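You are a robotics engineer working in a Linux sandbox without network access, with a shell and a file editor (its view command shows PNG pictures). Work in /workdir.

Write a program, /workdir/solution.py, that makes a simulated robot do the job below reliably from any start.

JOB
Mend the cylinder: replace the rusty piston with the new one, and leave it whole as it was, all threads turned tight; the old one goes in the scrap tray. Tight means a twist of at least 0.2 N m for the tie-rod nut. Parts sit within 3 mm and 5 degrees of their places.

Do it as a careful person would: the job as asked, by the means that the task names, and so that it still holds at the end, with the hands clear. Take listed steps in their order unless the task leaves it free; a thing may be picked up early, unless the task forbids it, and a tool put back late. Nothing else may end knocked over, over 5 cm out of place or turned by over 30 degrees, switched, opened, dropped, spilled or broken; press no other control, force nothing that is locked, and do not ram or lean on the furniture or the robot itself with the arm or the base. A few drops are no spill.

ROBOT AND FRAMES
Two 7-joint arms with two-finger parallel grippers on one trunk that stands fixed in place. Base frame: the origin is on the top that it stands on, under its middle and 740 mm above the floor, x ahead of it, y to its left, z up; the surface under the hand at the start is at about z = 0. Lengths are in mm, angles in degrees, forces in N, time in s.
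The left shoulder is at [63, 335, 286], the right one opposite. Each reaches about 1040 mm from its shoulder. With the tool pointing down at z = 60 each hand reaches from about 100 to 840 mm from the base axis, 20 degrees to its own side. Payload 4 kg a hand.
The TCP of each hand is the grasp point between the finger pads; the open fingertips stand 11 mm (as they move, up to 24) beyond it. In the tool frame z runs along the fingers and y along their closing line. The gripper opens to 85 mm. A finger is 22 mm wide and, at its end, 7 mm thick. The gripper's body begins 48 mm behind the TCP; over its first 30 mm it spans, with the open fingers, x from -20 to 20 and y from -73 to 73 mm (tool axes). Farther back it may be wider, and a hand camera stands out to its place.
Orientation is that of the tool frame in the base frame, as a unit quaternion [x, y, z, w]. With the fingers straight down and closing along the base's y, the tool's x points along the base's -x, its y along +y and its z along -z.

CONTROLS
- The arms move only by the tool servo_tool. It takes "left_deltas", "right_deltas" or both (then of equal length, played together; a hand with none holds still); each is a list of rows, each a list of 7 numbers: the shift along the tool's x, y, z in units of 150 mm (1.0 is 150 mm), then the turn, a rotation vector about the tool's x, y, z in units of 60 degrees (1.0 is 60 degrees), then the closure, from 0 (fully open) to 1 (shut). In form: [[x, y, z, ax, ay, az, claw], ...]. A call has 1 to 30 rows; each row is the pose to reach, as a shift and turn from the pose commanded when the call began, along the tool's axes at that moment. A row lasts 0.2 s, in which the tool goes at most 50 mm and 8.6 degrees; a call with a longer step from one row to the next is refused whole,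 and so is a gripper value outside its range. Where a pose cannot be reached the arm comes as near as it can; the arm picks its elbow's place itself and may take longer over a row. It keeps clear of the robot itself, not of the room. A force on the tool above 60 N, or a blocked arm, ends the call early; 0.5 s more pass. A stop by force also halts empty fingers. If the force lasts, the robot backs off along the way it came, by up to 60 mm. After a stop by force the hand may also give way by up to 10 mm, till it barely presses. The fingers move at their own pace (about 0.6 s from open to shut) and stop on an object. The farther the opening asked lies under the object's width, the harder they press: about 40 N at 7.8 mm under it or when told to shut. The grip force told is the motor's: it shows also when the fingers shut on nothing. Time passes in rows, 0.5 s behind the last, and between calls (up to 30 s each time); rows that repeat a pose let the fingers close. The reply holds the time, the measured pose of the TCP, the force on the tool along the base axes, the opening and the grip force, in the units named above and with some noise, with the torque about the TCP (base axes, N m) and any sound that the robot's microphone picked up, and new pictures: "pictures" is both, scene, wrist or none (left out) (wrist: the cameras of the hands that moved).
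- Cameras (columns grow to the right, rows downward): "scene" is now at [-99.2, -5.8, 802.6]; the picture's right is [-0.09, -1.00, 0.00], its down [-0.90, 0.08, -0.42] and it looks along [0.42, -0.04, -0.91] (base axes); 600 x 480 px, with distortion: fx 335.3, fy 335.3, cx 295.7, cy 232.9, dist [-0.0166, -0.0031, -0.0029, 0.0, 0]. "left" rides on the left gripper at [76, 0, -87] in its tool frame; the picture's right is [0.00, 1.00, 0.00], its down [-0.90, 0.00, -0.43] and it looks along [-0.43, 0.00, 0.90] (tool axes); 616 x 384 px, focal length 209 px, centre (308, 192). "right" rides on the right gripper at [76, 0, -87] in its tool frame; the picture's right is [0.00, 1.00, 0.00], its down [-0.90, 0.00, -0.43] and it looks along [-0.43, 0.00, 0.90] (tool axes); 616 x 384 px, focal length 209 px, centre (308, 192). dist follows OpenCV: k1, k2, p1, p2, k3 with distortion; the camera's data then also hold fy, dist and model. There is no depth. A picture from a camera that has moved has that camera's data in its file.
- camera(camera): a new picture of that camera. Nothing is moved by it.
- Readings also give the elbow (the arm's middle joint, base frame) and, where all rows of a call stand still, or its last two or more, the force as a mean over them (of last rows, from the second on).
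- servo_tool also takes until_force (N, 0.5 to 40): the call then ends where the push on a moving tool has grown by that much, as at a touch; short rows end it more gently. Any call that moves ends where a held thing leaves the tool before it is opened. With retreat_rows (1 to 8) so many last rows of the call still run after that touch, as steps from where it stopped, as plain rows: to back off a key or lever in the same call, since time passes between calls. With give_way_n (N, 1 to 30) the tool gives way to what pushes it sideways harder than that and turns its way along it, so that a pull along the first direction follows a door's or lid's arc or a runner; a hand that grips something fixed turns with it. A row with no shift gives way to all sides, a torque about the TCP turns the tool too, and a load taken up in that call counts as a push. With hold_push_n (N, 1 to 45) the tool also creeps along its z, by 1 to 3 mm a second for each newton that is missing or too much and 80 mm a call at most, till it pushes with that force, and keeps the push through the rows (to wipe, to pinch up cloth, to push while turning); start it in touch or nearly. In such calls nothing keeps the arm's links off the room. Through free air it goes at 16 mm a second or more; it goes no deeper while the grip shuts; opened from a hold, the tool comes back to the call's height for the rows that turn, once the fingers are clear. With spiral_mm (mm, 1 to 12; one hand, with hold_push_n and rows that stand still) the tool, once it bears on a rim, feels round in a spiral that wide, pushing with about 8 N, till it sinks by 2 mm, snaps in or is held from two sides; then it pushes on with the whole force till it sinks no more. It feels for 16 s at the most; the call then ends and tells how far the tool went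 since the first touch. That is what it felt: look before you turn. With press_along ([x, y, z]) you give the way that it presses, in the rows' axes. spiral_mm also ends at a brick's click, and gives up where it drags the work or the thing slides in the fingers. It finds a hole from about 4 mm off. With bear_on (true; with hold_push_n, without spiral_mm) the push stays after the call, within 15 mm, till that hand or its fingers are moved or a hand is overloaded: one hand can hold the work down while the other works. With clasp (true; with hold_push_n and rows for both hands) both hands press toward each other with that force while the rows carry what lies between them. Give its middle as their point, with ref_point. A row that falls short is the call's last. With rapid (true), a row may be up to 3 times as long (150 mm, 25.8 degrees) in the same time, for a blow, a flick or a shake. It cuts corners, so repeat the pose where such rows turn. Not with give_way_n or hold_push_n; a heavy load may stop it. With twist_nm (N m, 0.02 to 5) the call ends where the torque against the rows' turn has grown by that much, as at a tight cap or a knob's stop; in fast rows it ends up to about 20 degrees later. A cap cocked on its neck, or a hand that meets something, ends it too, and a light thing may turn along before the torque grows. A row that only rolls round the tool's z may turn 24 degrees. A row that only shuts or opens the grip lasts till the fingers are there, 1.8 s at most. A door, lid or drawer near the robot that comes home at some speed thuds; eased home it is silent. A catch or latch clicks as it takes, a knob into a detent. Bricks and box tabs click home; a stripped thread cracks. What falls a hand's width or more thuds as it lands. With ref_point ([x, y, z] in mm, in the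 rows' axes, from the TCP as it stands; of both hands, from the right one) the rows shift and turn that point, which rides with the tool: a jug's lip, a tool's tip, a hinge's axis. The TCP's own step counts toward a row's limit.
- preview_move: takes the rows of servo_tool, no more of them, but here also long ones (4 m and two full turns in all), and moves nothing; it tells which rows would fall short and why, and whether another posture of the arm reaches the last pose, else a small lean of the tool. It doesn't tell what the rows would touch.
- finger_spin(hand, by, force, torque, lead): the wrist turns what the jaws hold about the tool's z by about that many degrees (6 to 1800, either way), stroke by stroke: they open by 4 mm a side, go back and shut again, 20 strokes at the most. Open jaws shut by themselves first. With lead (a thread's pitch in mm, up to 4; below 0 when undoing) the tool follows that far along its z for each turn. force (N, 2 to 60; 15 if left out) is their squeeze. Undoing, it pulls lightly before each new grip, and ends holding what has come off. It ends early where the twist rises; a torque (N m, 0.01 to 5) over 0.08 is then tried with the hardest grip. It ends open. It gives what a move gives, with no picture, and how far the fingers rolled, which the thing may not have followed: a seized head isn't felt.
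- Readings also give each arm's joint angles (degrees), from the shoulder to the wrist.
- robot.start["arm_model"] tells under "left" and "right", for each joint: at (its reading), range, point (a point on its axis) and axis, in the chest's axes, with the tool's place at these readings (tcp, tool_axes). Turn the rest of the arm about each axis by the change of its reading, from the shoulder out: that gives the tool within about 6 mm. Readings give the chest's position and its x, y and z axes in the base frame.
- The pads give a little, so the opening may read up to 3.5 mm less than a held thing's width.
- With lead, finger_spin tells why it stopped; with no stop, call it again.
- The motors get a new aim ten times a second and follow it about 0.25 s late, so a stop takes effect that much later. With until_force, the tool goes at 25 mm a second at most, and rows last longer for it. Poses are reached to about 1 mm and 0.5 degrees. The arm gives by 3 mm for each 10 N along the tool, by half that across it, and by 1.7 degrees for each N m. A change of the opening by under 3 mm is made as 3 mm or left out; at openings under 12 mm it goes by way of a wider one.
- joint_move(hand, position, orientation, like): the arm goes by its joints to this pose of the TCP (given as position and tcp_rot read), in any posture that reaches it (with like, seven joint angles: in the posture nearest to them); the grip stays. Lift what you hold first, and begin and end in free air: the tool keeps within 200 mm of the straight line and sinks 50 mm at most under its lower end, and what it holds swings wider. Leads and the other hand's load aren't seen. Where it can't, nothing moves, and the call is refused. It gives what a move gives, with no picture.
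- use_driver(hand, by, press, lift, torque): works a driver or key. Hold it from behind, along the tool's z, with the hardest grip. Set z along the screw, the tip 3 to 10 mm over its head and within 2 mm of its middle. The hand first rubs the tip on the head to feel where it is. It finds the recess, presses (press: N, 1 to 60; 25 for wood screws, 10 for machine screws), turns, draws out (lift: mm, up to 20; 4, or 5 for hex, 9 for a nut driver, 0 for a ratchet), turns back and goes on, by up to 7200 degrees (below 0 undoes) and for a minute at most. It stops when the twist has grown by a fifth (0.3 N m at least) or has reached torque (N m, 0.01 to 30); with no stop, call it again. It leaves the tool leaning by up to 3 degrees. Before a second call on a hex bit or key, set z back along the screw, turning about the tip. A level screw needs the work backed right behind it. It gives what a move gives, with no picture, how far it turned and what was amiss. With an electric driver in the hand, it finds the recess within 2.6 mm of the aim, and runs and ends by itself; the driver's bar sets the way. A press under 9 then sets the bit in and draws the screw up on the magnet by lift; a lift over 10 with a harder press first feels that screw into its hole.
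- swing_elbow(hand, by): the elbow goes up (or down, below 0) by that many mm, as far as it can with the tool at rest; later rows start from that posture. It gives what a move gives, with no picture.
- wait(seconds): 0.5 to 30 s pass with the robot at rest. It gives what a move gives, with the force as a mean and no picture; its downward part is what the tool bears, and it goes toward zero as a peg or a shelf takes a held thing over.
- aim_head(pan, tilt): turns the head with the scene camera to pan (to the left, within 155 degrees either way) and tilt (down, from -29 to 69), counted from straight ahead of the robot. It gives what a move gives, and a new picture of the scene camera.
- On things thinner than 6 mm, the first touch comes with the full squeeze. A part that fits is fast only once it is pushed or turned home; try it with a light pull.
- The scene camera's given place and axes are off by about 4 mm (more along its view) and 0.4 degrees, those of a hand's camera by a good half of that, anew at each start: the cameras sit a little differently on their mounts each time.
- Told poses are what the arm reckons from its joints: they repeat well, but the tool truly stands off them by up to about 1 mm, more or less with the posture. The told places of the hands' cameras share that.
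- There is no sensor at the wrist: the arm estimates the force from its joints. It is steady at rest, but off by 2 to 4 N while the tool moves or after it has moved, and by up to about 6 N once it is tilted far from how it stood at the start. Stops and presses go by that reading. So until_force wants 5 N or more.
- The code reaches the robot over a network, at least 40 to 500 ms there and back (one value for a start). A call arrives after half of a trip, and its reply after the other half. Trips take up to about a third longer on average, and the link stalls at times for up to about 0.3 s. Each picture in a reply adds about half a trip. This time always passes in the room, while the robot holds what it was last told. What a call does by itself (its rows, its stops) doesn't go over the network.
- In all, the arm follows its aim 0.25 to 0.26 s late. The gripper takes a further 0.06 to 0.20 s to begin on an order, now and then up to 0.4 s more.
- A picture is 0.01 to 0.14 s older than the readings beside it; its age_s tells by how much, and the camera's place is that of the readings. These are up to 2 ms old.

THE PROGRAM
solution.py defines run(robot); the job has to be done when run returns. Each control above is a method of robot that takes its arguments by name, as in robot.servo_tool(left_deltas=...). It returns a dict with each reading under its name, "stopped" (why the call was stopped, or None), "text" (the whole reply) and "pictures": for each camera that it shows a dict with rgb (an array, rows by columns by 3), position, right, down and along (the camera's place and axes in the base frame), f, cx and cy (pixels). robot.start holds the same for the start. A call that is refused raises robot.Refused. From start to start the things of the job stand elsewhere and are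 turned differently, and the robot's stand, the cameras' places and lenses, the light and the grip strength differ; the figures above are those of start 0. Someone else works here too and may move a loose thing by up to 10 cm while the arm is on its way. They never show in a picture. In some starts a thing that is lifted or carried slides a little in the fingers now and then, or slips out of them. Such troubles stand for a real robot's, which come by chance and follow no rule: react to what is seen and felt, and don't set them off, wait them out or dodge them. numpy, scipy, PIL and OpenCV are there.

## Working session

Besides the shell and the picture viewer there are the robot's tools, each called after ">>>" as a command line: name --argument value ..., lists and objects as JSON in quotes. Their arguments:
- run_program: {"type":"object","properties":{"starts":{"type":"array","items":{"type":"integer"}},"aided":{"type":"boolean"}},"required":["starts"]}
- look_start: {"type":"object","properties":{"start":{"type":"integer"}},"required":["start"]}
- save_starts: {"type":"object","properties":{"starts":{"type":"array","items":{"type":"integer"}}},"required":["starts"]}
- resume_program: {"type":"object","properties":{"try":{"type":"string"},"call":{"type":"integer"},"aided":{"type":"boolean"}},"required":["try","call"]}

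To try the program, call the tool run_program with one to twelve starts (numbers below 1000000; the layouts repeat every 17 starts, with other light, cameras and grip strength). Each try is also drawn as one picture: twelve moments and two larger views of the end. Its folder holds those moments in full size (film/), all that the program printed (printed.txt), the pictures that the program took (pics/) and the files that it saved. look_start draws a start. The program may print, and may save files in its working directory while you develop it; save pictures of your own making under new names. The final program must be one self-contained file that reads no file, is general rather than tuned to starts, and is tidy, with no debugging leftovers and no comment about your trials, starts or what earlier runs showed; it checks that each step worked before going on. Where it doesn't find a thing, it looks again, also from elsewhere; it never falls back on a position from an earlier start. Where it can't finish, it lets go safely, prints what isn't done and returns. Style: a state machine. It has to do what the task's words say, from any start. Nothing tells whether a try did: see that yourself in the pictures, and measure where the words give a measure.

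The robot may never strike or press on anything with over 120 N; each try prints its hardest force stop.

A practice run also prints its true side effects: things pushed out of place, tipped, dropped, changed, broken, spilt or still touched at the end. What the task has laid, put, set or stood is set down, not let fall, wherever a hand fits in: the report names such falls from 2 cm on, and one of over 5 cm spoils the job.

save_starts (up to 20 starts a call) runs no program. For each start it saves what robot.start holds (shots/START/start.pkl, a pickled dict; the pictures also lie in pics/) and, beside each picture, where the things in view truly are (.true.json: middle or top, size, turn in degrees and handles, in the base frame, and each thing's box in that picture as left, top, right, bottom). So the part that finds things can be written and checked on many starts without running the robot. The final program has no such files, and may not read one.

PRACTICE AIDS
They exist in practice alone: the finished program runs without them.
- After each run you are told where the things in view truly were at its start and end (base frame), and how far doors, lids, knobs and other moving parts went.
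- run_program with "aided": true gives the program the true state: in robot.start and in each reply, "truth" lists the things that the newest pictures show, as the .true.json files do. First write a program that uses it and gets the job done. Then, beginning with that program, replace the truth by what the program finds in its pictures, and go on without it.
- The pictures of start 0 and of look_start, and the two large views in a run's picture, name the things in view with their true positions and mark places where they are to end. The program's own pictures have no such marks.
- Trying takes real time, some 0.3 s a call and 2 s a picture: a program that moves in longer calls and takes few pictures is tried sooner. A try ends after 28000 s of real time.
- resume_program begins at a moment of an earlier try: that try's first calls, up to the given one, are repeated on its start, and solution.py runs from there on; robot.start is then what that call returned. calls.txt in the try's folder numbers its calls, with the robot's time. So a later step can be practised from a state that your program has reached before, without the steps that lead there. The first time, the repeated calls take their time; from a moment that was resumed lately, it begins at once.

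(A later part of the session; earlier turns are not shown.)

```bash
cd /workdir; cat dev/src/b_see.py
```

```text
# ---------------------------------------------------------------- pictures

def contrast(a, b):
    return (a - b) / (a + b + 8)


def redness(rgb):
    r, g, b = np.moveaxis(rgb, -1, 0)
    return (contrast(r, g) > .2) & (contrast(r, g) > 1.5 * contrast(g, b))


def yellowness(rgb):
    r, g, b = np.moveaxis(rgb, -1, 0)
    return (contrast(g, b) > .31) & (abs(contrast(r, g) - .06) < .055)


def balanced(rgb):
    """The picture with its colour cast taken out: its greyish parts become grey."""
    logs = np.log(cv2.blur(rgb, (5, 5))[::4, ::4].reshape(-1, 3) + 1)
    tints = logs - logs.mean(1, keepdims=True)
    lit = (logs.mean(1) > np.log(70)) & (logs.max(1) < np.log(240))
    cast = np.zeros(3, np.float32)
    for tolerance in (.4, .2, .12):
        greyish = lit & (np.ptp(tints - cast, axis=1) < tolerance)
        if greyish.sum() > 200:
            cast = np.median(tints[greyish], 0)
    return rgb * np.exp(-cast)


class View:
    """A picture with its camera's geometry, and the hand that hides a part of it."""

    def __init__(self, picture, mount=(0.,) * 6, pose=None, opening=0.):
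        self.picture, self.pose, self.opening = picture, pose, opening
        self.rgb = balanced(np.asarray(picture['rgb'], np.float32))
        self.focal = np.array([picture['f'], picture.get('fy', picture['f'])], float)
        self.middle = np.array([picture['cx'], picture['cy']], float) - .5
        self.dist = picture['dist'] if 'dist' in picture else [0.] * 5
        self.remounted(mount)

    def remounted(self, mount):
        """Shifts and turns the camera from its told place, in its own axes."""
        axes = np.array([self.picture[key] for key in ('right', 'down', 'along')], float).T
        self.origin = np.array(self.picture['position'], float) + axes @ mount[:3]
        self.axes = axes @ Rotation.from_rotvec(mount[3:], degrees=True).as_matrix()
        return self

    def project(self, points):
        c = (np.asarray(points, float) - self.origin) @ self.axes
        depth = np.maximum(c[..., 2], 1e-3)
        x, y = np.clip(c[..., 0] / depth, -2, 2), np.clip(c[..., 1] / depth, -2, 2)
        k1, k2, p1, p2, k3 = self.dist
        rr = x * x + y * y
        gain = 1 + rr * (k1 + rr * (k2 + rr * k3))
        return np.stack([x * gain + 2 * p1 * x * y + p2 * (rr + 2 * x * x),
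                         y * gain + p1 * (rr + 2 * y * y) + 2 * p2 * x * y], -1) * self.focal + self.middle

    def pixel_size(self, point):
        return max(float((np.asarray(point) - self.origin) @ self.axes[:, 2]), 50.) / self.focal[0]

    def sample(self, points):
        """The colours at a two-dimensional array of points, and which of them can be seen."""
        uv = self.project(points).astype(np.float32)
        inside = ((uv > 0) & (uv < np.array(self.rgb.shape[1::-1]) - 1)).all(-1)
        colours = cv2.remap(self.rgb, uv[..., 0], uv[..., 1], cv2.INTER_CUBIC, borderMode=cv2.BORDER_REPLICATE)
        return np.maximum(colours, 1.), inside & ~self.behind_fingers(points)

    def behind_fingers(self, points):
        if self.pose is None:
            return np.zeros(points.shape[:-1], bool)
        tcp, axes = self.pose.tcp, self.pose.axes
        eye, ends = (self.origin - tcp) @ axes, (points - tcp) @ axes
        share = (eye[0] - 11) / np.maximum(eye[0] - ends[..., 0], 1e-3)
        _, y, z = np.moveaxis(eye + share[..., None] * (ends - eye), -1, 0)
        return (share < 1) & (z < 26) & ((abs(y) > self.opening / 2) | (z < -35))


class Plan:
    """A picture redrawn as seen from above on the level z."""

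    def __init__(self, view, centre, z, half, pitch=None):
        self.pitch = pitch or .8 * view.pixel_size(at(centre, z))
        self.xy = np.stack(self.grid(half), -1) + np.asarray(centre)[:2]
        self.rgb, self.seen = view.sample(at(self.xy, z))
        self.grey = self.rgb.mean(-1)
        smooth = cv2.GaussianBlur(np.log(self.rgb + 12), (0, 0), .7)
        self.slopes = np.gradient(smooth, axis=0), np.gradient(smooth, axis=1)

    def grid(self, half):
        count = int(half / self.pitch) + 2
        steps = np.arange(-count, count + 1) * self.pitch
        return np.meshgrid(steps, steps, indexing='ij')

    def mean(self, image, outer, inner=-1.):
        """The mean of an image over a disc or an annulus round each point."""
        r = np.hypot(*self.grid(outer))
        kernel = ((r <= outer) & (r > inner)).astype(np.float32)
        return cv2.filter2D(image.astype(np.float32), -1, kernel / kernel.sum())

    def plain(self):
        gx, gy = self.slopes
        return self.seen & (np.hypot(gx.mean(-1), gy.mean(-1)) < .035)

    def circle(self, radius):
        """How much of a circle's edge, from -1 to 1, lies round each point."""
        gx, gy = self.slopes
        xx, yy, xy = (gx * gx).mean(-1), (gy * gy).mean(-1), (gx * gy).mean(-1)
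        weight = self.seen / (xx + yy + .025 ** 2)
        x, y = self.grid(radius)
        ring = np.exp(-((np.hypot(x, y) - radius) / self.pitch) ** 2)
        turn = 2 * np.arctan2(y, x)
        return (cv2.filter2D((xx - yy) * weight, -1, ring * np.cos(turn) / ring.sum())
                + cv2.filter2D(2 * xy * weight, -1, ring * np.sin(turn) / ring.sum()))

    def peaks(self, score, least, apart, most):
        score, found = np.where(self.seen, score, -9.), []
        while len(found) < most and score.max() >= least:
            best = np.unravel_index(score.argmax(), score.shape)
            found.append((float(score[best]), self.xy[best]))
            score[span(self.xy, self.xy[best]) < apart] = -9.
        return found

    def best_square(self, score):
        """The place and turn at which the tie rods' pattern scores best, by its weaker two corners."""
        best = (-1., None, None)
        for turn in np.arange(0, 90, 1.5):
            shifted = [ndimage.shift(score, -c / self.pitch, order=1) for c in corners((0, 0), turn)]
            fit = np.sort(shifted, 0)[:2].mean(0)
            where = np.unravel_index(fit.argmax(), fit.shape)
            if fit[where] > best[0]:
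                best = (float(fit[where]), self.xy[where], float(turn))
        return best


DARK, LIGHT, NOT_RED = np.full(3, 1 / 3), np.full(3, -1 / 3), np.array([1., -1., 0.])


def fit_circle(view, centre, radius, inside=None, reach=1.5):
    """Fits a level circle to the edges near it; inside weighs the colours by how they rise outward.
    Gives the centre, the radius and the share of the circle that was found."""
    centre, size, rays = np.array(centre, float), radius, unit(np.arange(0, 360, 7.5))
    pixel = view.pixel_size(centre)
    for width in (reach + pixel, 1.5 * pixel, 1.2 * pixel):
        radii = size + np.arange(-width - pixel, width + pixel, pixel / 6)
        colours, seen = view.sample(at(centre[:2] + rays[:, None] * radii[:, None], centre[2]))
        slope = 6 * ndimage.gaussian_filter1d(colours, 3, axis=1, order=1)
        slope = np.sqrt((slope ** 2).mean(-1)) if inside is None else slope @ inside
        best = (slope * np.exp(-.5 * ((radii - size) / width) ** 2)).argmax(1)
        best = np.where(abs(np.arange(len(radii)) - best[:, None]) <= 4, slope, -np.inf).argmax(1)
        sharp = seen.all(1) & (slope[np.arange(len(rays)), best] > 3) & (best > 1) & (best < len(radii) - 2)
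        if sharp.sum() < 10:
            return centre, size, 0.
        terms, edges = np.c_[rays, np.ones(len(rays))][sharp], radii[best][sharp] - radius
        step = np.array([0, 0, size - radius])
        for scale in (4, 2, 1, .5, .35, .35):
            weighted = terms.T / (1 + ((terms @ step - edges) / (scale * pixel)) ** 2) ** 2
            step = np.linalg.solve(weighted @ terms + np.diag([.01, .01, .5]), weighted @ edges)
        centre[:2] += step[:2]
        size = radius + step[2]
    return centre, size, float((abs(terms @ step - edges) < .5 * pixel).sum() / len(rays))


# ---------------------------------------------------------------- finding things

def bench_plan(view, z, pitch=3.):
    return Plan(view, (230, 0), z, 600, pitch)


def within_reach(xy):
    return (xy[..., 0] > -60) & (xy[..., 0] < 520) & (abs(xy[..., 1]) < 560)


def cylinder_guesses(view):
    """Red patches of the head's size that do not lie on white paper, the likeliest first."""
    plan = bench_plan(view, HEAD.seat + PLATE_Z)
    red = redness(plan.rgb) & plan.seen
    paper = plan.grey > 1.45 * np.median(plan.grey[within_reach(plan.xy) & plan.plain()])
    score = plan.mean(red, 45) - 2 * plan.mean(red, 110, 70) - plan.mean(paper, 100, 60)
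    return [xy for _, xy in plan.peaks(score * within_reach(plan.xy), .1, 80, 3)]


def piston_guesses(views):
    """Pale discs on a plain ground, the likeliest first."""
    found = []
    for view in views:
        plan = bench_plan(view, DISC_Z, 2.5)
        pale = np.clip(3 * plan.mean(plan.rgb.min(-1), 26) / plan.mean(plan.grey, 62, 44) - 2, 0, 1)
        score = plan.circle(DISC) * pale * np.sqrt(plan.mean(plan.plain(), 62, 44).clip(0))
        found += plan.peaks(score * within_reach(plan.xy), .3, 30, 3)
    return [xy for _, xy in sorted(found, key=lambda f: -f[0])]


def bare_bench(view, near):
    """A plan of the bench and the mask of where nothing stands on it."""
    plan = bench_plan(view, 0)
    known = plan.plain() & (span(plan.xy, near) < 200) & ~yellowness(plan.rgb)
    ratio = np.log(plan.rgb / np.median(plan.rgb[known], 0))
    alike = plan.plain() & (abs(ratio.mean(-1)) < .33) & (np.ptp(ratio, axis=-1) < .2)
    alike = ndimage.binary_opening(ndimage.median_filter(alike, 3), iterations=3)
    labels, _ = ndimage.label(alike)
    return plan, np.isin(labels, labels[alike & known])


def tray_outline(view):
    """The corners of what shows of the yellow tray, or None."""
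    plan = bench_plan(view, TRAY_RIM)
    yellow = ndimage.binary_opening(yellowness(plan.rgb) & plan.seen & within_reach(plan.xy), iterations=2)
    labels, count = ndimage.label(ndimage.binary_dilation(yellow, iterations=3))
    areas = ndimage.sum(yellow, labels, np.arange(1, count + 1)) * plan.pitch ** 2
    if count == 0 or areas.max() < 9000:
        return None
    return cv2.boxPoints(cv2.minAreaRect(plan.xy[yellow & (labels == areas.argmax() + 1)].astype(np.float32)))


def depth_inside(box, xy):
    """How far points lie inside a rectangle with these corners; below 0 outside it."""
    sides = np.diff(box[:3], axis=0)
    lengths = np.linalg.norm(sides, axis=1)
    inside = lengths / 2 - abs((xy[..., :2] - box.mean(0)) @ sides.T / lengths)
    return inside.min(-1).clip(0) - np.linalg.norm(inside.clip(None, 0), axis=-1)


def nut_score(plan):
    pale = plan.rgb.min(-1)
    bore = contrast(plan.mean(pale, 10.5, 6), plan.mean(pale, 3))
    grey = plan.mean(pale, 10.5, 6) > .6 * plan.mean(plan.rgb.max(-1), 10.5, 6)
    return grey * np.clip(3 * bore, 0, 1) * (plan.circle(NUT_BORE) + plan.circle(NUT_RIM)) / 2


def sight_nuts(view, near, foot, reach):
    """The places of the upright nuts whose feet are on this level."""
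    plan, found = Plan(view, near, foot + NUT.height, reach + 15), []
    for _, rough in plan.peaks(nut_score(plan), .4, 20, 6):
        bore, _, bore_share = fit_circle(view, at(rough, foot + NUT.height), NUT_BORE, DARK)
        rim, size, rim_share = fit_circle(view, bore, NUT_RIM)
        if bore_share > .55 and rim_share > .4 and abs(size - NUT_RIM) < .9 and span(rim, bore) < 1.2:
            found.append(bore[:2])
    return found


def sight_pistons(view, near, foot, reach, rusty):
    """The places of the upright pistons of this colour whose feet are on this level."""
    plan, found = Plan(view, near, foot + DISC_Z, reach + 35), []
    for _, rough in plan.peaks(plan.circle(DISC), .4, 8, 4):
        centre, size, share = fit_circle(view, at(rough, foot + DISC_Z), DISC, None if rusty else LIGHT, 2.)
        r, _, b = np.median(plan.rgb[span(plan.xy, centre) < 25], 0)
        if share > .55 and abs(size - DISC) < 1.2 and (contrast(r, b) > .1) == rusty:
            found.append((share, centre[:2]))
    return [xy for _, xy in sorted(found, key=lambda f: -f[0])][:1]


def port_bearing(views, centre, turn, foot):
    """The side of the head on which the blue collar of its port shows, or None."""
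    sides, blue = turn + 90. * np.arange(4), np.zeros(4)
    out, across = np.meshgrid(np.arange(45, 61), np.arange(-11, 12))
    for view in views:
        for k, side in enumerate(sides):
            xy = centre[:2] + out[..., None] * unit(side) + across[..., None] * unit(side + 90)
            colours, seen = view.sample(at(xy, foot + 12))
            blue[k] += np.sort((contrast(colours[..., 2], colours[..., 0]) * seen).ravel())[-12:].mean()
    second, first = np.sort(blue)[-2:] / len(views)
    return float(wrap(sides[blue.argmax()])) if first > .07 and first > 1.6 * second else None


def sight_head(view, near, foot, reach):
    """The place of the head, right way up with its foot on this level, and its port's bearing; or None."""
    z = foot + PLATE_Z
    plan = Plan(view, near, z, reach + 45, 2.)
    for _, rough in plan.peaks(plan.mean(redness(plan.rgb) & plan.seen, 45), .35, 70, 3):
        close = Plan(view, rough, z, 70, 1.)
        red = (close.rgb[..., 0] - close.rgb[..., 1]).clip(0)
        hollow = contrast(close.mean(red, 9, 6), close.mean(red, 3)).clip(0, 1)
        _, centre, turn = close.best_square(hollow * close.circle(HOLE).clip(0))
        fits = [fit_circle(view, at(c, z), HOLE, NOT_RED, 2.) for c in corners(centre, turn)]
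        holes, model = np.array([f[0][:2] for f in fits]), corners((0, 0), turn)
        centre = holes.mean(0)
        x, y = (holes - centre).T
        turn += np.degrees((model[:, 0] * y - model[:, 1] * x).sum() / (model ** 2).sum())
        gland, _, share = fit_circle(view, at(centre, foot + HEAD.height), GLAND)
        port = port_bearing([view], centre, turn, foot)
        if (min(f[2] for f in fits) > .4 and span(holes, corners(centre, turn)).max() < 1.2
                and share > .5 and span(gland, centre) < 1.5 and port is not None):
            return centre, port
    return None


def sight_hold(view, kind):
    """How far the marks on a held part show from where they belong, along and across the hand; or None."""
    marks = {NUT: [((0, 0), NUT.height, NUT_BORE, DARK)],
             PISTON: [((0, 0), DISC_Z, DISC, None)],
             HEAD: [((ROD_SPACING / 2, side * ROD_SPACING / 2), PLATE_Z, HOLE, NOT_RED) for side in (-1, 1)]}
    pose, offsets = view.pose, []
    for mark, height, radius, inside in marks[kind]:
        place = pose.point + at(turned(mark, pose.heading), height - kind.grip)
        centre, size, share = fit_circle(view, place, radius, inside, 3.)
        if share < .22 or abs(size - radius) > 1.5:
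            return None
        offsets.append(turned(centre - place, -pose.heading))
    return np.array(offsets)


def sight_tie_nuts(view, near):
    """The cylinder's place and turn by the four nuts on it, or None."""
    plan = Plan(view, near, NUT.seat + NUT.height, 90)
    score, centre, turn = plan.best_square(nut_score(plan))
    return (centre, turn) if score > .35 else None


def calibrate(views, centre, turn):
    """The hand camera's true mount and the cylinder's place, from the nuts as seen from several sides.
    Gives the mount, the centre, the turn and the misfit in pixels."""
    top, sightings = NUT.seat + NUT.height, []
    for view in views:
        plan = Plan(view, centre, top, 70)
        score = plan.circle(NUT_BORE).clip(0) + plan.circle(NUT_RIM).clip(0)
        score = sum(ndimage.shift(score, -c / plan.pitch, order=1) for c in corners((0, 0), turn))
        for _, middle in plan.peaks(score * (span(plan.xy, centre) < 9), 1., 1, 1):
            for index, rough in enumerate(corners(middle, turn)):
                bore, size, share = fit_circle(view, at(rough, top), NUT_BORE, DARK)
                if share > .6 and abs(size - NUT_BORE) < .8:
                    sightings.append((view, index, view.project(bore)))
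    if len(sightings) < 9:
        raise Hindered('the nuts are not seen well enough')

    def misfit(x):
        nuts = at(corners(x[6:8], x[8]), top)
        errors = [view.remounted(x[:6]).project(nuts[index]) - pixel for view, index, pixel in sightings]
        return np.r_[np.concatenate(errors) / .15, x[:3] / 2.5, x[3:6] / .25]

    fit = least_squares(misfit, np.r_[np.zeros(6), centre, turn], loss='soft_l1', f_scale=2.)
    return fit.x[:6], fit.x[6:8], float(fit.x[8]), .15 * float(np.sqrt(np.mean(fit.fun[:-6] ** 2)))
```

```bash
cd /workdir; cat dev/src/b_lie.py
```

```text
# ---------------------------------------------------------------- things that have fallen

def attitude(lean, side):
    """The axis of a part whose top leans by an angle toward a bearing."""
    lean = np.radians(lean)
    return at(np.sin(lean)[..., None] * unit(side), np.cos(lean))


def lean_of(axis):
    return np.degrees(np.arccos(np.clip(axis[..., 2], -1, 1)))


def resting(kind, floors, axes):
    """The middles of a part that rests in these attitudes with its lowest point as high as these points."""
    lifts = [radius * span(axes, (0, 0)) - (height - kind.height / 2) * axes[..., 2]
             for low, high, radius in kind.drums for height in (low, high)]
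    return at(floors, floors[..., 2] + np.maximum(np.max(lifts, 0), kind.height / 2 * axes[..., 2]))


@cache
def edge_marks(kind):
    """Short strokes along the edges of a part as seen from its +y side: places and runs."""
    rings = [(height, radius) for low, high, radius in kind.drums for height in (low, high)]
    rings += [(height, kind.bore) for height in (kind.drums[0][0], kind.height) if kind.bore]
    rays, places, runs = unit(np.arange(11, 360, 22.5)), [], []
    for height, radius in rings:
        places += list(at(radius * rays, height))
        runs += list(at(radius * np.pi / 8 * rays[:, ::-1] * (-1, 1), 0))
    for low, high, radius in kind.drums:
        for share in (.1, .3, .5, .7, .9):
            places += [(side * radius, 0, low + share * (high - low)) for side in (-1, 1)]
            runs += [(0, 0, (high - low) / 5)] * 2
    return np.array(places), np.array(runs)


class Edges:
    """The edges in a picture, for matching with a part in any attitude."""

    def __init__(self, view, blur):
        self.view = view
        gy, gx = np.gradient(cv2.GaussianBlur(np.log(view.rgb + 12), (0, 0), .6), axis=(0, 1))
        xx, yy, xy = (gx * gx).mean(-1), (gy * gy).mean(-1), (gx * gy).mean(-1)
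        field = np.dstack([yy - xx, -2 * xy, xx + yy]) / (xx + yy + .035 ** 2)[..., None]
        self.field = cv2.GaussianBlur(field, (0, 0), blur)

    def busy(self, points, size):
        """Which points have edges round them, within a square of that size."""
        side = int(size / self.view.pixel_size(points.mean(0)))
        uv = self.view.project(points)[None].astype(np.float32)
        return cv2.remap(cv2.blur(self.field[..., 2], (side, side)), uv, None, cv2.INTER_NEAREST)[0] > .15

    def likeness(self, kind, middles, axes):
        """How much of a part's edges, up to 1, shows for each of these places and attitudes."""
        view, (places, runs) = self.view, edge_marks(kind)
        sight = view.origin - middles
        across = np.cross(axes, sight)
        across /= np.linalg.norm(across, axis=1, keepdims=True) + 1e-9
        frames = np.stack([across, np.cross(across, axes), axes], 1)
        _, out, up = np.einsum('nij,nj->in', frames, sight)[..., None] + 1e-6
        shows, (x, y, z) = True, places.T
        for low, high, radius in kind.drums:
            half = np.sqrt(((radius - .3) ** 2 - x ** 2).clip(0))
            ends = np.sort([(low - z) / up, (high - z) / up], 0)
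            enters = np.maximum(np.maximum((-half - y) / out, ends[0]), 1e-3)
            shows = shows & (enters >= np.minimum((half - y) / out, ends[1]))
        points = middles[:, None] + (places - (0, 0, kind.height / 2)) @ frames
        uv = view.project(points)
        du, dv = np.moveaxis(view.project(points + runs @ frames) - uv, -1, 0)
        length = np.hypot(du, dv) + 1e-6
        field = cv2.remap(self.field, uv.astype(np.float32), None, cv2.INTER_LINEAR)
        match = (field[..., 0] * (du * du - dv * dv) + field[..., 1] * 2 * du * dv) / length
        match, length = match * shows * ~view.behind_fingers(points), length * shows
        overall, along = match.sum(1) / length.sum(1), runs[:, 2] > 0
        sides, rings = (match @ weights / (length @ weights) for weights in .15 + np.array([along, ~along]))
        return (overall + np.minimum(sides, rings)) / 2


def refine(edges, kind, floor, axis, levels):
    """The best match near a guess, over several pictures: its likeness, the point below it and its axis."""
    random, best = np.random.default_rng(0), np.r_[floor, axis]
    scatter = np.diag(np.r_[[1 + kind.height / 40] * 2, np.ptp(levels) / 4, .12, .12, .06] ** 2)
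    for _ in range(7):
        tries = np.r_[[best], random.multivariate_normal(best, scatter, 150)]
        tries[:, 2] = tries[:, 2].clip(*levels)
        tries[:, 3:] /= np.linalg.norm(tries[:, 3:], axis=1, keepdims=True)
        middles = resting(kind, tries[:, :3], tries[:, 3:])
        scores = np.mean([e.likeness(kind, middles, tries[:, 3:]) for e in edges], 0)
        scores -= .004 * abs(lean_of(tries[:, 3:])[:, None] - kind.leans).min(1).clip(0, 15)
        best, scatter = tries[scores.argmax()], .7 * np.cov(tries[np.argsort(scores)[-15:]].T) + .3 * scatter
    return float(scores.max()), best[:3], best[3:]


def attitudes(kind):
    sides = np.arange(0, 360, 600 / kind.height if kind is PISTON else 20)
    return [attitude(lean, side) for lean in kind.leans for side in (sides if lean % 180 else [0.])]


def fallen_guesses(views, kind, xy, level):
    """Places among xy and attitudes in which a part may be resting on a level, the likeliest first."""
    edges, floors = [Edges(view, 1.) for view in views], at(xy, level)
    for each in edges:
        floors = floors[each.busy(floors + (0, 0, kind.width / 2), kind.width)] if len(floors) else floors
    found, kept = [], []
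    for axis in attitudes(kind) if len(floors) else []:
        axes = np.tile(axis, (len(floors), 1))
        scores = sum(each.likeness(kind, resting(kind, floors, axes), axes) for each in edges)
        found += [(scores[k], floors[k], axis) for k in np.argsort(scores)[-30:]]
    for _, floor, axis in sorted(found, key=lambda f: -f[0]):
        if len(kept) < 10 and all(span(floor, f) > kind.height / 5 or axis @ a < .8 for f, a in kept):
            kept.append((floor, axis))
    return kept


def sight_fallen(views, kind, xy, levels, rusty):
    """Matches of a part of the right colour that rests among xy: likeness, the point below it and its axis."""
    edges = [Edges(view, .5) for view in views]
    for guess in fallen_guesses(views, kind, xy, np.mean(levels)):
        likeness, floor, axis = refine(edges, kind, *guess, levels)
        core = resting(kind, floor, axis) + np.outer(np.linspace(-.4, .4, 9), axis) * kind.height
        rgb = np.median([view.sample(core[None])[0][0] / np.median(view.rgb) for view in views], (0, 1))
        note(*(('tint', round(likeness, 2), floor.round(), rgb) if likeness > .28 else ()))
        if {NUT: rgb.min() > max(.4, .5 * rgb.max()), PISTON: (rgb[0] > 1.25 * rgb[2]) == rusty, HEAD: True}[kind]:
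            yield likeness, floor, axis
```

```bash
cd /workdir; cat dev/src/c_arm.py
```

```text
# ---------------------------------------------------------------- the arms

FLIP = np.diag([1., -1., -1.])


@dataclass(frozen=True)
class Pose:
    """Where the pads pinch, the bearing on which the hand's camera stands out, the hand's lean about
    its closing line (the camera rises with it) and that line's cant off the level."""
    point: np.ndarray
    heading: float
    tilt: float = 0.
    cant: float = 0.

    @property
    def axes(self):
        return Rotation.from_euler('ZXY', [self.heading, self.cant, -self.tilt], degrees=True).as_matrix() @ FLIP

    @property
    def tcp(self):
        return self.point - PINCH * self.axes[:, 2]

    @property
    def z(self):
        return float(self.point[2])

    @property
    def values(self):
        return np.r_[self.point, self.heading, self.tilt, self.cant]

    def on_level(self, z):
        return replace(self, point=at(self.point, z))

    def raised(self, by):
        return self.on_level(self.z + by)

    def towards(self, other, share):
        values = self.values + share * (other.values - self.values)
        return Pose(values[:3], *values[3:])

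    def hand_balls(self, opening):
        """Centres and radii of balls that hold the fingers, the camera and the wrist."""
        half = opening / 2
        balls = [(76, 0, -95, 25), (51, 0, -120, 46), (0, 0, -92, 56), *[(0, 0, -z, 48) for z in range(140, 330, 45)]]
        for side in (-1, 1):
            balls += [(0, side * (half + 2), 13, 11), (0, side * (half + 5), -12, 14),
                      (0, side * (half / 2 + 27), -45, 22)]
        balls = np.array(balls, float)
        return self.tcp + balls[:, :3] @ self.axes.T, balls[:, 3]

    def gaps(self, opening, columns):
        """The distances from the hand to upright columns of (place, radius, top)."""
        centres, radii = self.hand_balls(opening)
        return np.array([(np.hypot((span(centres, xy) - radius).clip(0), (centres[:, 2] - top).clip(0)) - radii).min()
                         for xy, radius, top in columns])


def line(start, end, step=35., turn=7.5):
    """Poses at even steps from start, which is left out, to end."""
    change = end.values - start.values
    count = int(max(1, np.ceil(np.linalg.norm(change[:3]) / step), np.ceil(np.linalg.norm(change[3:]) / turn)))
    return [start.towards(end, k / count) for k in range(1, count + 1)]


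class Arm:
    """One arm. pose is where it is measured to be, aim where it was last told to be."""

    def __init__(self, robot, name):
        self.robot, self.name = robot, name
        self.side = 1 if name == 'left' else -1
        self.base = np.array(robot.start['arm_model'][name]['point'][0][:2], float)
        other = self.base * (1, -1)
        self.body = [(self.base, 60., 310.), (other, 60., 310.), (other, 42., 700.), *MAST]
        self.mount, self.glare, self.load = np.zeros(6), 0., None
        self.read(robot.start)
        self.aim, self.opening = self.pose, min(self.width, 85.)
        self.camera = (robot.start['pictures'][name]['position'] - self.pose.tcp) @ self.pose.axes

    def read(self, reply):
        axes = Rotation.from_quat(reply[self.name + '_tcp_rot']).as_matrix()
        point = np.array(reply[self.name + '_position'], float) + PINCH * axes[:, 2]
        heading, cant, lean = Rotation.from_matrix(axes @ FLIP).as_euler('ZXY', degrees=True)
        self.joints = reply[self.name + '_joint angles']
        expected = self.azimuth(point) - self.side * self.joints[6]
        self.pose = Pose(point, expected + wrap(heading - expected), -lean, cant)
        self.width = reply[self.name + '_grip_width']

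    def azimuth(self, point):
        return bearing(np.asarray(point)[:2] - self.base)

    def rolled(self, point, roll=0., tilt=0.):
        """The pose at a point with the wrist so far from the middle of its range."""
        return Pose(np.array(point, float), self.azimuth(point) + roll, tilt)

    def roll_of(self, pose):
        return pose.heading - self.azimuth(pose.point)

    def shoulder_to_wrist(self, pose):
        return pose.point - WRIST * pose.axes[:, 2] - at(self.base, SHOULDER_Z)

    def reaches(self, pose, opening=45.):
        return (254 < np.linalg.norm(self.shoulder_to_wrist(pose)) < 720
                and pose.gaps(opening, self.body).min() > LEEWAY)

    def reaches_down(self, pose, top, opening):
        """Whether the hand can come straight down to a pose from a level."""
        return abs(self.roll_of(pose)) <= 185 and all(self.reaches(pose.on_level(z), opening)
                                                      for z in np.linspace(pose.z, top, 3))

    def skirted(self, pose, opening, leeway=LEEWAY):
        """The pose, moved sideways until the hand is clear of the rest of the robot."""
        for _ in range(8):
            gaps = pose.gaps(opening, self.body)
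            if gaps.min() > leeway - .5:
                break
            away = unit(bearing(pose.point[:2] - self.body[gaps.argmin()][0]))
            pose = replace(pose, point=pose.point + at(away * (leeway - gaps.min()), 0))
        return pose

    def arc(self, start, end, opening, step, turn):
        """Poses from start to end on a way that swings round the arm's base and skirts the robot."""
        def polar(pose):
            return np.array([span(pose.point, self.base), self.azimuth(pose.point), *pose.values[2:]])

        a, b = polar(start), polar(end)
        out, swing, rise = (b - a)[:3]
        length = np.linalg.norm([out, np.radians(swing) * max(a[0], b[0]), rise])
        count = int(max(1, np.ceil(length / step), np.ceil(np.linalg.norm((b - a)[3:]) / turn)))
        poses = [Pose(at(self.base + radius * unit(azimuth), z), *angles)
                 for radius, azimuth, z, *angles in np.linspace(a, b, count + 1)[1:-1]]
        if span(start.point, end.point) > 20 or abs(b[3] - a[3]) > 20:
            poses = [self.skirted(pose, opening) for pose in poses]
        return [pose for before, after in zip([start] + poses, poses + [end])
                for pose in line(before, after, 1.3 * step, 1.01 * turn)]

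    def rows(self, origin, steps):
        tcp, axes, rows, before = origin.tcp, origin.axes, [], np.zeros(3)
        for pose, opening in steps:
            turn = Rotation.from_matrix(axes.T @ pose.axes).as_rotvec(degrees=True)
            other_way = turn * (1 - 360 / max(np.linalg.norm(turn), 1e-6))
            before = turn = min(turn, other_way, key=lambda t: np.linalg.norm(t - before))
            rows.append(np.r_[(pose.tcp - tcp) @ axes / 150, turn / 60, np.clip(1 - opening / 85, 0, 1)].tolist())
        return rows

    def route(self, goals, opening, step, turn):
        return [pose for start, goal in zip([self.pose, *goals], goals)
                for pose in self.arc(start, goal, opening, step, turn)]

    def can(self, goals, opening):
        """Whether the robot expects to get through these poses."""
        steps = [(pose, opening) for pose in self.route(goals, opening, 160, 40)]
        try:
            reply = self.robot.preview_move(**{self.name + '_deltas': self.rows(self.pose, steps)})
        except self.robot.Refused:
            return False
        return 'would fall short' not in reply['text']

    def play(self, steps, **options):
        """Runs steps of (pose, opening) on from the aim. Gives whether a touch or a twist stopped it."""
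        for first in range(0, len(steps), 30):
            batch = steps[first:first + 30]
            reply = self.robot.servo_tool(**{self.name + '_deltas': self.rows(self.aim, batch)}, **options)
            self.read(reply)
            self.aim, self.opening = batch[-1]
            stopped = reply['stopped']
            short = 'out of reach' in reply['text'] and np.linalg.norm(self.pose.values - self.aim.values) > 4
            if stopped or short:
                self.aim = self.pose
            if 'left the tool' in (stopped or '') or (self.load and self.width < self.load - 6):
                self.load = None
                raise Dropped('the part has slipped out of the fingers')
            if short or (stopped and not options):
                raise Hindered(stopped or 'the arm falls short')
            if stopped:
                return True
        return False

    def move(self, *goals, opening=None):
        """Goes through free air from where the hand is, by way of each goal."""
        self.aim = self.pose
        poses, opening = [self.pose], opening or self.opening
        for goal in goals:
            if np.abs(goal.values - poses[-1].values).max() > 1 or goal is goals[-1]:
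                poses += self.arc(poses[-1], goal, opening, 35, 7.5) + [goal] * (goal is not goals[-1])
        self.play([(pose, opening) for pose in poses[1:]])
        if np.linalg.norm(self.pose.point - goals[-1].point) > 15:
            raise Hindered('the hand did not arrive')

    def way(self, goal, level):
        """Up to a level, across, and down to the goal."""
        return [self.pose.on_level(max(level, self.pose.z)), goal.on_level(max(level, goal.z)), goal]

    def settle(self, goal, within=.6):
        """Trims the aim until the hand is measured to be at the goal."""
        for _ in range(6):
            error = np.abs(self.pose.values - goal.values)
            if np.linalg.norm(error[:2]) < within and error[2] < 1.5 and error[3:].max() < .5:
                break
            self.aim = goal.towards(self.pose, 1. if error.max() > 1.5 else .5)
            self.play([(pose, self.opening) for pose in line(self.aim, goal)])
        self.aim = goal

    def slide(self, z, step=20., **options):
        """Goes straight up or down to a level, keeping the trim."""
        return self.play([(pose, self.opening) for pose in line(self.aim, self.aim.on_level(z), step)], **options)

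    def rise(self, z):
        """Goes up to a level, giving the rest of the robot more room if that is in the way."""
        try:
            self.slide(max(z, self.aim.z))
        except Hindered:
            aside = self.skirted(self.pose, self.width, 2 * LEEWAY)
            self.move(aside, aside.on_level(max(z, aside.z)))

    def feel(self, z, step=2., force=7.):
        """Goes straight to a level, unless the hand meets something first. Gives whether it did."""
        return self.slide(z, step, until_force=force)

    def grip(self, opening):
        self.load = None
        self.play([(self.aim, opening)] * 2)

    def look(self):
        picture = self.robot.camera(camera=self.name)['pictures'][self.name]
        return View(dict(picture, position=self.pose.tcp + self.pose.axes @ self.camera),
                    self.mount, self.pose, self.width)

    def straighten(self):
        """Brings the elbow back over the line from the shoulder to the wrist, with the hand high up."""
        pose, reach = self.pose, self.shoulder_to_wrist(self.pose)
        far = min(np.linalg.norm(reach), UPPER_ARM + FOREARM - 1)
        elbow = 180 - np.degrees(np.arccos((UPPER_ARM ** 2 + FOREARM ** 2 - far ** 2) / (2 * UPPER_ARM * FOREARM)))
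        shoulder = (90 - bearing([np.hypot(*reach[:2]), reach[2]])
                    - np.degrees(np.arccos((UPPER_ARM ** 2 + far ** 2 - FOREARM ** 2) / (2 * UPPER_ARM * far))))
        like = [-self.side * bearing(reach), shoulder, 0, elbow, 0, 180 - shoulder - elbow,
                -self.side * self.roll_of(pose)]
        try:
            self.read(self.robot.joint_move(
                hand=self.name, position=[float(x) for x in pose.tcp], like=[float(x) for x in like],
                orientation=[float(x) for x in Rotation.from_matrix(pose.axes).as_quat()]))
        except self.robot.Refused:
            pass
        self.aim = self.pose

    def park(self):
        """Goes up and out to its own side, from where its camera overlooks the bench."""
        way = self.way(Pose(np.array([280., 540. * self.side, 390.]), 0.), 300)
        if not self.can(way, 85):
            reach = np.clip(span(self.pose.point, self.base), 320, 480)
            nearer = at(self.base + reach * unit(self.azimuth(self.pose.point)), way[0].z)
            way[0] = self.skirted(Pose(nearer, self.pose.heading), 85)
        self.move(*way, opening=85)
        self.straighten()
```

```bash
cd /workdir; sed -n 1,400p dev/src/d_job.py
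```

```text
# ---------------------------------------------------------------- the bench and the parts

class Place(Enum):
    CYLINDER = auto()
    BENCH = auto()
    TRAY = auto()
    HAND = auto()
    ASTRAY = auto()             # found, but not upright or out of the way
    LOST = auto()


@dataclass(eq=False)
class Part:
    name: str
    kind: Kind
    place: Place
    xy: np.ndarray              # where it is, or was last
    foot: float                 # the level on which it rests
    port: float = 0.            # the bearing of the head's port
    lean: float = 0.            # of its axis off the upright, toward the bearing side
    side: float = 0.
    spot: np.ndarray = None     # the room kept for it on the bench
    regrasps: int = 0


@dataclass(eq=False)
class Nut(Part):
    rod: np.ndarray = None
    tilt: float = 0.            # of the hand that turns it, between the headings low and high
    low: float = None
    high: float = None
    undone: float = 0.          # how far it is turned off its seat
    tightened: int = 0          # how often it has been found tight since it went back on

    def grasp(self, heading, undone):
        rise = np.clip(undone, 0, THREAD + 100) / 360 * PITCH
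        return Pose(at(self.rod, NUT.seat + NUT.grip + rise), heading, self.tilt)


class Survey:
    """What a picture shows of the bench: where it is bare, and where unknown things stand."""

    def __init__(self, view, near, columns, tray):
        self.eye, (self.plan, bare) = view.origin, bare_bench(view, near)
        by_tray = depth_inside(self.behind(at(tray, TRAY_RIM / 2)), self.plan.xy) > -30
        known = bare | by_tray | self.hidden_by(columns, 20)
        self.room_map, self.gap_map = (self.plan.pitch * ndimage.distance_transform_edt(m) for m in (bare, known))

    def behind(self, points):
        """The places on the bench that points hide from the camera."""
        z = np.minimum(points[..., 2:], .7 * self.eye[2])
        return self.eye[:2] + (points[..., :2] - self.eye[:2]) * self.eye[2] / (self.eye[2] - z)

    def hidden_by(self, columns, margin):
        return np.any([span(self.plan.xy, self.behind(at(xy, z))) < radius + margin
                       for xy, radius, top in columns for z in np.linspace(0, top, 5)], 0)

    def changes(self, view, columns):
        """How plainly and where things other than these have turned up, by a new picture from the same place."""
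        plan = bench_plan(view, 0)
        change = cv2.GaussianBlur(np.log((plan.rgb + 12) / (self.plan.rgb + 12)), (0, 0), .8)
        change = abs(change - cv2.GaussianBlur(change, (0, 0), 8)).mean(-1)
        change /= 1 + 10 * ndimage.maximum_filter(np.hypot(*self.plan.slopes).mean(-1), 3)
        watched = ndimage.binary_dilation(self.gap_map > 6, iterations=7) & ~self.hidden_by(columns, 5)
        return plan.peaks(plan.mean(change * (watched & plan.seen & self.plan.seen), 14), .06, 50, 4)

    def lookup(self, image, xy):
        cells = (xy[:, :2] - self.plan.xy[0, 0]) / self.plan.pitch
        return ndimage.map_coordinates(image, cells.T, order=0)

    def room(self, xy):
        """The distances from points to the edge of the bare bench."""
        return self.lookup(self.room_map, xy)

    def shows(self, xy):
        """Which points lie on the bare bench or by the known things."""
        return self.lookup(self.gap_map, xy) > 0

    def gap(self, points):
        """How near points can be to unknown things, which stand on the bench and hide what is behind them."""
        z = points[:, 2]
        slant = np.cos(np.arctan2(span(points, self.eye), self.eye[2] - z)).clip(0)
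        return np.max([self.lookup(self.gap_map, points), z - TALLEST,
                       self.lookup(self.gap_map, self.behind(points)) * slant * (1 - z / self.eye[2])], 0)


# ---------------------------------------------------------------- the job

class State(Enum):
    SURVEY = auto()
    MEASURE = auto()
    REMOVE_NUT = auto()
    REMOVE_HEAD = auto()
    SCRAP_PISTON = auto()
    FIT_PISTON = auto()
    FIT_HEAD = auto()
    FIT_NUT = auto()
    INSPECT = auto()
    SEARCH = auto()
    RETRIEVE = auto()
    DONE = auto()


class Job:
    def __init__(self, robot):
        self.robot = robot
        self.arms = [Arm(robot, name) for name in ('left', 'right')]
        self.arm = self.main = None         # the arm that is at work, and the one that does the fitting
        self.centre = self.turn = self.port = self.tray = None
        self.nuts, self.head, self.old, self.new = [], None, None, None
        self.guesses, self.overviews, self.surveys, self.held = [], [], [], None
        self.blocked = []                   # spots where a part could not be put down
        self.misses = []                    # places where a fallen part could not be gripped
        self.inspected, self.failures = False, 0

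    @property
    def parts(self):
        return [part for part in (*self.nuts, self.head, self.old, self.new) if part]

    @property
    def helper(self):
        return next(arm for arm in self.arms if arm is not self.main)

    # ------------------------------------------------------------ planning

    def columns(self, skip=None):
        """The known things, as upright columns of (place, radius, top)."""
        columns = [(self.centre, 62., 130.), (self.centre, 90., 15.), *[(xy, 20., 40.) for xy in self.blocked]]
        for part in self.parts:
            if part is not skip and part.place in (Place.BENCH, Place.TRAY, Place.ASTRAY):
                columns.append((part.xy, part.kind.radius + 10, part.foot + part.kind.height))
            elif part is not skip and part.spot is not None:
                columns.append((part.spot, part.kind.radius + 10, part.kind.height))
        return columns

    def leeway(self, pose, opening):
        """The least gap between the hand and the tray or the unknown things."""
        centres, radii = pose.hand_balls(opening)
        unknown = np.max([survey.gap(centres) for survey in self.surveys], 0)
        rim = np.hypot(depth_inside(self.tray, centres), (centres[:, 2] - TRAY_RIM).clip(0))
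        return (np.minimum(unknown, rim) - radii).min()

    def headroom(self, pose, opening, part):
        """The least gap between the hand and the things round the part that it handles."""
        columns = [c for c in self.columns(part) if c[0] is not self.centre or span(c[0], pose.point) > 50]
        return min([self.leeway(pose, opening), *pose.gaps(opening, columns)])

    def passes(self, way, opening):
        """Whether a way keeps the hand off the unknown things, or as far off as it is now."""
        least = min(0., self.leeway(self.arm.pose, opening) - 5)
        return all(self.leeway(pose, opening) > least for pose in self.arm.route(way, opening, 50, 15))

    def reachable(self, poses, part):
        """Those of the poses to which the arm can bring its hand down, the handiest first."""
        arm, opening = self.arm, part.kind.width + 20

        def cost(pose):
            return (2 * abs(pose.tilt) + .15 * abs(arm.roll_of(pose))
                    + 3 * max(0., 20 - self.headroom(pose, opening, part)))

        top = CARRY + part.kind.grip
        for pose in sorted((p for p in poses if arm.reaches_down(p, top, opening)), key=cost):
            way = arm.way(pose, top)
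            if (pose.tilt in TILTS or self.passes(way[:2], opening)) and arm.can(way, opening):
                yield pose

    def poses_at(self, xy, z, tilts=TILTS):
        return [self.arm.rolled(at(xy, z), roll, tilt) for tilt in tilts for roll in ROLLS]

    def grasps(self, part):
        z = part.foot + part.kind.grip
        if part.kind is HEAD:
            return [Pose(at(part.xy, z), part.port + 90 * k, tilt) for tilt in TILTS for k in range(-6, 7)]
        return self.poses_at(part.xy, z)

    def plan(self, part, puts, picks=None):
        """A grasp of the part, and a pose among those that puts gives for that grasp."""
        for pick in self.reachable(self.grasps(part) if picks is None else picks, part):
            for put in puts(pick):
                return pick, put
        raise OutOfReach(part)

    def bench_puts(self, part, tilt):
        """Poses that put a part on the bare bench, as near to the cylinder as there is room."""
        kind, xy = part.kind, patch(self.centre, 420, 12)
        room = np.min([np.max([survey.room(xy) for survey in self.surveys], 0), -depth_inside(self.tray, xy),
                       *[span(xy, c) - radius for c, radius, _ in self.columns(part)]], 0) - kind.radius
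        cramped = sum((220 - span(xy, post)).clip(0) for post, _, _ in self.main.body[1:]) / 2
        cost = (span(xy, self.centre) + 6 * (35 - room).clip(0) + cramped
                + 2 * (abs(span(xy, self.main.base) - 440) - 140).clip(0))
        if part.spot is not None:
            cost -= 100 * (span(xy, part.spot) < 1)
        cost[(room < 10) | ~within_reach(xy)] = np.inf
        while np.isfinite(cost.min()):
            spot = xy[cost.argmin()]
            poses = [pose for pose in self.poses_at(spot, kind.grip, [tilt])[:5 if tilt in TILTS else None]
                     if self.arm.reaches(pose) and self.headroom(pose, kind.width + 20, part) > 10]
            cost[span(xy, spot) < (30 if poses else 1)] = np.inf
            yield from self.reachable(poses, part)

    def tray_puts(self, tilt):
        """Poses that stand the old piston in the tray, as near to its middle as the arm gets."""
        xy = patch(self.tray.mean(0), 100, 10)
        inside = depth_inside(self.tray, xy) > PISTON.radius + 25
        cost = np.where(inside, span(xy, self.tray.mean(0)), np.inf)
        while np.isfinite(cost.min()):
            spot = xy[cost.argmin()]
            cost[span(xy, spot) < 20] = np.inf
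            yield from self.reachable(self.poses_at(spot, TRAY_FLOOR + PISTON.grip, [tilt])[:5], self.old)

    def plan_righting(self, part, turn, step):
        """A grasp of a part that is astray, and a pose that puts it down turned up by an angle."""
        kind, axis, upright = part.kind, attitude(part.lean, part.side), part.lean == 0
        point = resting(kind, at(part.xy, part.foot), axis) + (kind.poise - kind.height / 2) * axis
        point[2] = max(point[2], part.foot + (25 if part.lean == 180 else 17))

        def sense(pick):
            return 1 if part.lean == 180 or abs(wrap(pick.heading - part.side)) < 90 else -1

        def puts(pick):
            if turn or upright:
                return self.bench_puts(part, pick.tilt + sense(pick) * turn)
            return (replace(put, tilt=pick.tilt) for put in self.bench_puts(part, sense(pick) * min(STEEP_TILTS)))

        picks = [Pose(point, part.side + heading, tilt) for tilt in TILTS + STEEP_TILTS
                 for heading in range(-540, 541, step)]
        return self.plan(part, puts, [
            pick for pick in picks if min(STEEP_TILTS) <= pick.tilt + sense(pick) * turn <= max(STEEP_TILTS)
            and (self.headroom(pick, kind.width + 17, part) > 0 or (turn == 0 and pick.tilt in TILTS))])

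    def plan_strokes(self, nut):
        """Finds the most upright hand and the widest swing of the wrist with which a nut can be turned."""
        arm, point = self.arm, at(nut.rod, NUT.seat + NUT.grip)
        swings = [(tilt, middle - half, middle + half) for tilt in TILTS for half in (110, 80, 60, 40)
                  for middle in (0, -35, 35, -70, 70, -105, 105, -135, 135) if abs(middle) + half <= 185]
        for tilt, low, high in sorted(swings, key=lambda s: abs(s[0]) - (s[2] - s[1]) / 8):
            poses = [arm.rolled(point, roll, tilt) for roll in np.linspace(low, high, 12)]
            if (all(arm.reaches_down(pose, TRAVEL, NUT.width + 9) for pose in poses)
                    and arm.can(arm.way(poses[0], TRAVEL) + poses[1:], NUT.width + 9)):
                nut.tilt, nut.low, nut.high = tilt, arm.azimuth(point) + low, arm.azimuth(point) + high
                return
        raise Hindered('a nut is out of reach')

    # ------------------------------------------------------------ looking

    def use(self, arm):
        if self.arm not in (arm, None):
            self.arm.park()
        self.arm = arm

    def look_from(self, xy, z, rolls=ROLLS):
        """A picture from above a place, or None if the hand can't get there."""
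        arm = self.arm
        for pose in [arm.rolled(at(xy, z), roll, tilt) for tilt in TILTS for roll in rolls]:
            way = arm.way(pose, TRAVEL)
            wary = self.surveys and span(xy, self.centre) > 1
            if arm.reaches(pose, WIDE) and (not wary or self.passes(way, WIDE)) and arm.can(way, WIDE):
                arm.move(*way, opening=WIDE)
                return arm.look()
        return None

    def look_round(self, xy):
        """Pictures of a place from several sides, and from as near by as the hand gets."""
        arm, views = self.arm, []
        inward = unit(bearing(self.centre - xy))
        for shift, z in [(0, 135. if span(xy, self.centre) > 200 else TRAVEL), (50, TRAVEL), (100, 200.), (150, 230.)]:
            above = arm.skirted(arm.rolled(at(xy + shift * inward, z)), WIDE).point
            for rolls in [(-100, -60), (0, -30, 30), (100, 60)]:
                view = len(views) < 3 and self.look_from(above, z, rolls)
                views += [view] if view else []
        return views

    def vacant(self, part, xy):
        """Whether places are not taken by the other parts, so that this one may be there."""
        others = [other for other in self.parts if other is not part and other.place is not Place.LOST
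                  and (other.place is not Place.CYLINDER or other.kind is NUT)]
        return np.all([span(xy, other.xy) > .75 * other.kind.radius + 6 for other in others], 0)

    def sight(self, part, view, near, foot, reach):
        """The part's place and its port's bearing, if it shows upright on this level near a place."""
        if part.kind is HEAD:
            return sight_head(view, near, foot, reach)
        if part.kind is PISTON:
            found = sight_pistons(view, near, foot, reach, rusty=part is self.old)
        else:
            found = [xy for xy in sight_nuts(view, near, foot, reach) if self.vacant(part, xy)]
        return (min(found, key=lambda xy: span(xy, near)), 0.) if found else None

    def follow(self, part):
        """Looks at a part that should be under the hand. Gives how far from there it is."""
        seen = self.sight(part, self.arm.look(), part.xy, part.foot, 110)
        if seen is None:
            part.place = Place.LOST
            raise Hindered(f'the {part.name} is not where it was')
        moved = span(seen[0], part.xy) + abs(wrap(seen[1] - part.port))
        part.xy, part.port = seen[0], part.port + wrap(seen[1] - part.port)
        return moved

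    def sight_upright(self, part, view, near, reach):
        """The place, the port's bearing, the level and what it stands on, if a part shows upright; or None."""
        kind, home = part.kind, getattr(part, 'rod', self.centre)
        seen = self.sight(part, view, near, ROD_TOP - 2 if kind is NUT else kind.seat, reach)
        if seen and span(seen[0], home) < 4:
            return *seen, ROD_TOP - 2 if kind is NUT else kind.seat, Place.CYLINDER
        for foot, place in [(0., Place.BENCH), (TRAY_FLOOR, Place.TRAY), (np.mean(kind.perch), Place.ASTRAY)]:
            seen = self.sight(part, view, near, foot, reach)
            if seen and place is (Place.ASTRAY if span(seen[0], self.centre) < 55 else
                                  Place.TRAY if depth_inside(self.tray, seen[0]) > 0 else Place.BENCH):
                return *seen, foot, place
        return None

    def sight_astray(self, part, views, near, reach):
        """The best match of a part in any attitude near a place: likeness, the point below it and its axis."""
        kind, xy = part.kind, patch(near, reach, 1.5 + part.kind.height / 25)
        xy = xy[self.vacant(part, xy) & np.any([survey.shows(xy) for survey in self.surveys], 0)]
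        out, matches = span(xy, self.centre), [(0., None, None)]
        for among, levels in [(out > 95, (0, TRAY_FLOOR)), ((out > 45) & (out <= 95), (0, 16)),
                              ((out < 55) & ((out > 24) | (kind is not NUT)), kind.perch)]:
            matches += [(likeness - .05 * sum(span(floor, miss) < 15 for miss in self.misses), floor, axis)
                        for likeness, floor, axis in sight_fallen(views, kind, xy[among], levels, part is self.old)
                        if self.vacant(part, floor)]
        return max(matches, key=lambda match: match[0])

    def examine(self, part, near, reach, least):
        """Looks for a lost part closely round a place. Gives whether it is there, and notes how it lies."""
        views, kind = self.look_round(near), part.kind
        seen = [s for s in (self.sight_upright(part, view, near, reach + 50) for view in views) if s]
        note('examine', near, len(views), seen)
        if len(seen) > 1 and span(seen[0][0], seen[-1][0]) < 4 and seen[0][2:] == seen[-1][2:]:
            (part.xy, part.port, part.foot, part.place), part.lean = seen[-1], 0.
            return True
        if len(views) < 2:
            return False
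        likeness, floor, axis = self.sight_astray(part, views, near, reach)
        note('astray', likeness, floor, floor is not None and (lean_of(axis), bearing(axis)))
        if likeness > .8 * least and reach > kind.height / 2 and (likeness < least or span(floor, near) > 35):
            return self.examine(part, floor[:2], kind.height / 2, least)
        if likeness < least:
            return False
        lean, ends = float(lean_of(axis)), floor + np.outer((-.5, .5), axis) * kind.height
        scrapped = part is self.old and lean > 100 and depth_inside(self.tray, ends).min() > 0
        part.place = Place.TRAY if scrapped else Place.ASTRAY
        part.xy, part.foot, part.side = floor[:2], floor[2], bearing(axis)
        part.lean = 180. if kind is NUT and abs(lean - 90) > 65 else lean if lean > 8 else 0.
        return True

    def suspects(self, part):
        """Places where a lost part may be, with how far round to look and how like it a thing must be."""
        yield part.xy, 60, .36
        for arm in self.arms:
            arm.park()
        self.arm = None
        views = [View(self.robot.camera(camera='scene')['pictures']['scene'])] + [arm.look() for arm in self.arms]
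        changes = [c for survey, view in zip(self.surveys, views) for c in survey.changes(view, self.columns(part))]
        note('changes', *[(round(c[0], 2), c[1].round()) for c in changes])
        tried = []
        for _, xy in sorted(changes, key=lambda c: -c[0]):
            if within_reach(xy) and all(span(xy, before) > 40 for before in tried):
                tried.append(xy)
                yield xy, 30 + part.kind.height / 2, .3
        ring = self.centre + 100 * unit(np.arange(0, 360, 60) + 20 * self.failures)
        for xy in sorted([self.centre, *ring], key=lambda xy: span(xy, part.xy)):
            yield xy, 60, .36
        if part is self.new:
            for xy in piston_guesses(views)[:4]:
                yield xy, 60, .36

    # ------------------------------------------------------------ handling

    def lower_round(self, part, pose, opening):
        """Brings the open fingers down round a part."""
        arm = self.arm
        over = pose.on_level(part.foot + part.kind.height + 25)
        if span(arm.pose.point, pose.point) > 20 or abs(arm.pose.values - pose.values)[3:].max() > 10:
            arm.move(*arm.way(over, TRAVEL), opening=opening)
        elif arm.opening != opening or arm.pose.z > over.z + 20:
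            arm.move(over, opening=opening)
        arm.settle(over)
        if arm.feel(pose.z, 5, 9) and arm.pose.z > pose.z + 3:
            raise Hindered(f'the fingers met something on the way to the {part.name}')

    def close_on(self, part):
        arm = self.arm
        arm.grip(part.kind.width - 10)
        if not -4.5 < arm.width - part.kind.width < 3:
            raise Hindered(f'the fingers missed the {part.name}')

    def take(self, part):
        self.arm.load, self.held, part.place = self.arm.width, part, Place.HAND

    def lift(self, part, free):
        """Draws the gripped part up gently until its foot is free, and then to the level for carrying."""
        arm, kind = self.arm, part.kind
        self.take(part)
        if arm.feel(free + kind.grip, 5, 20):
            raise Hindered(f'the {part.name} is stuck')
        arm.slide(CARRY + kind.grip)

    def fetch(self, part, puts, picks=None):
```

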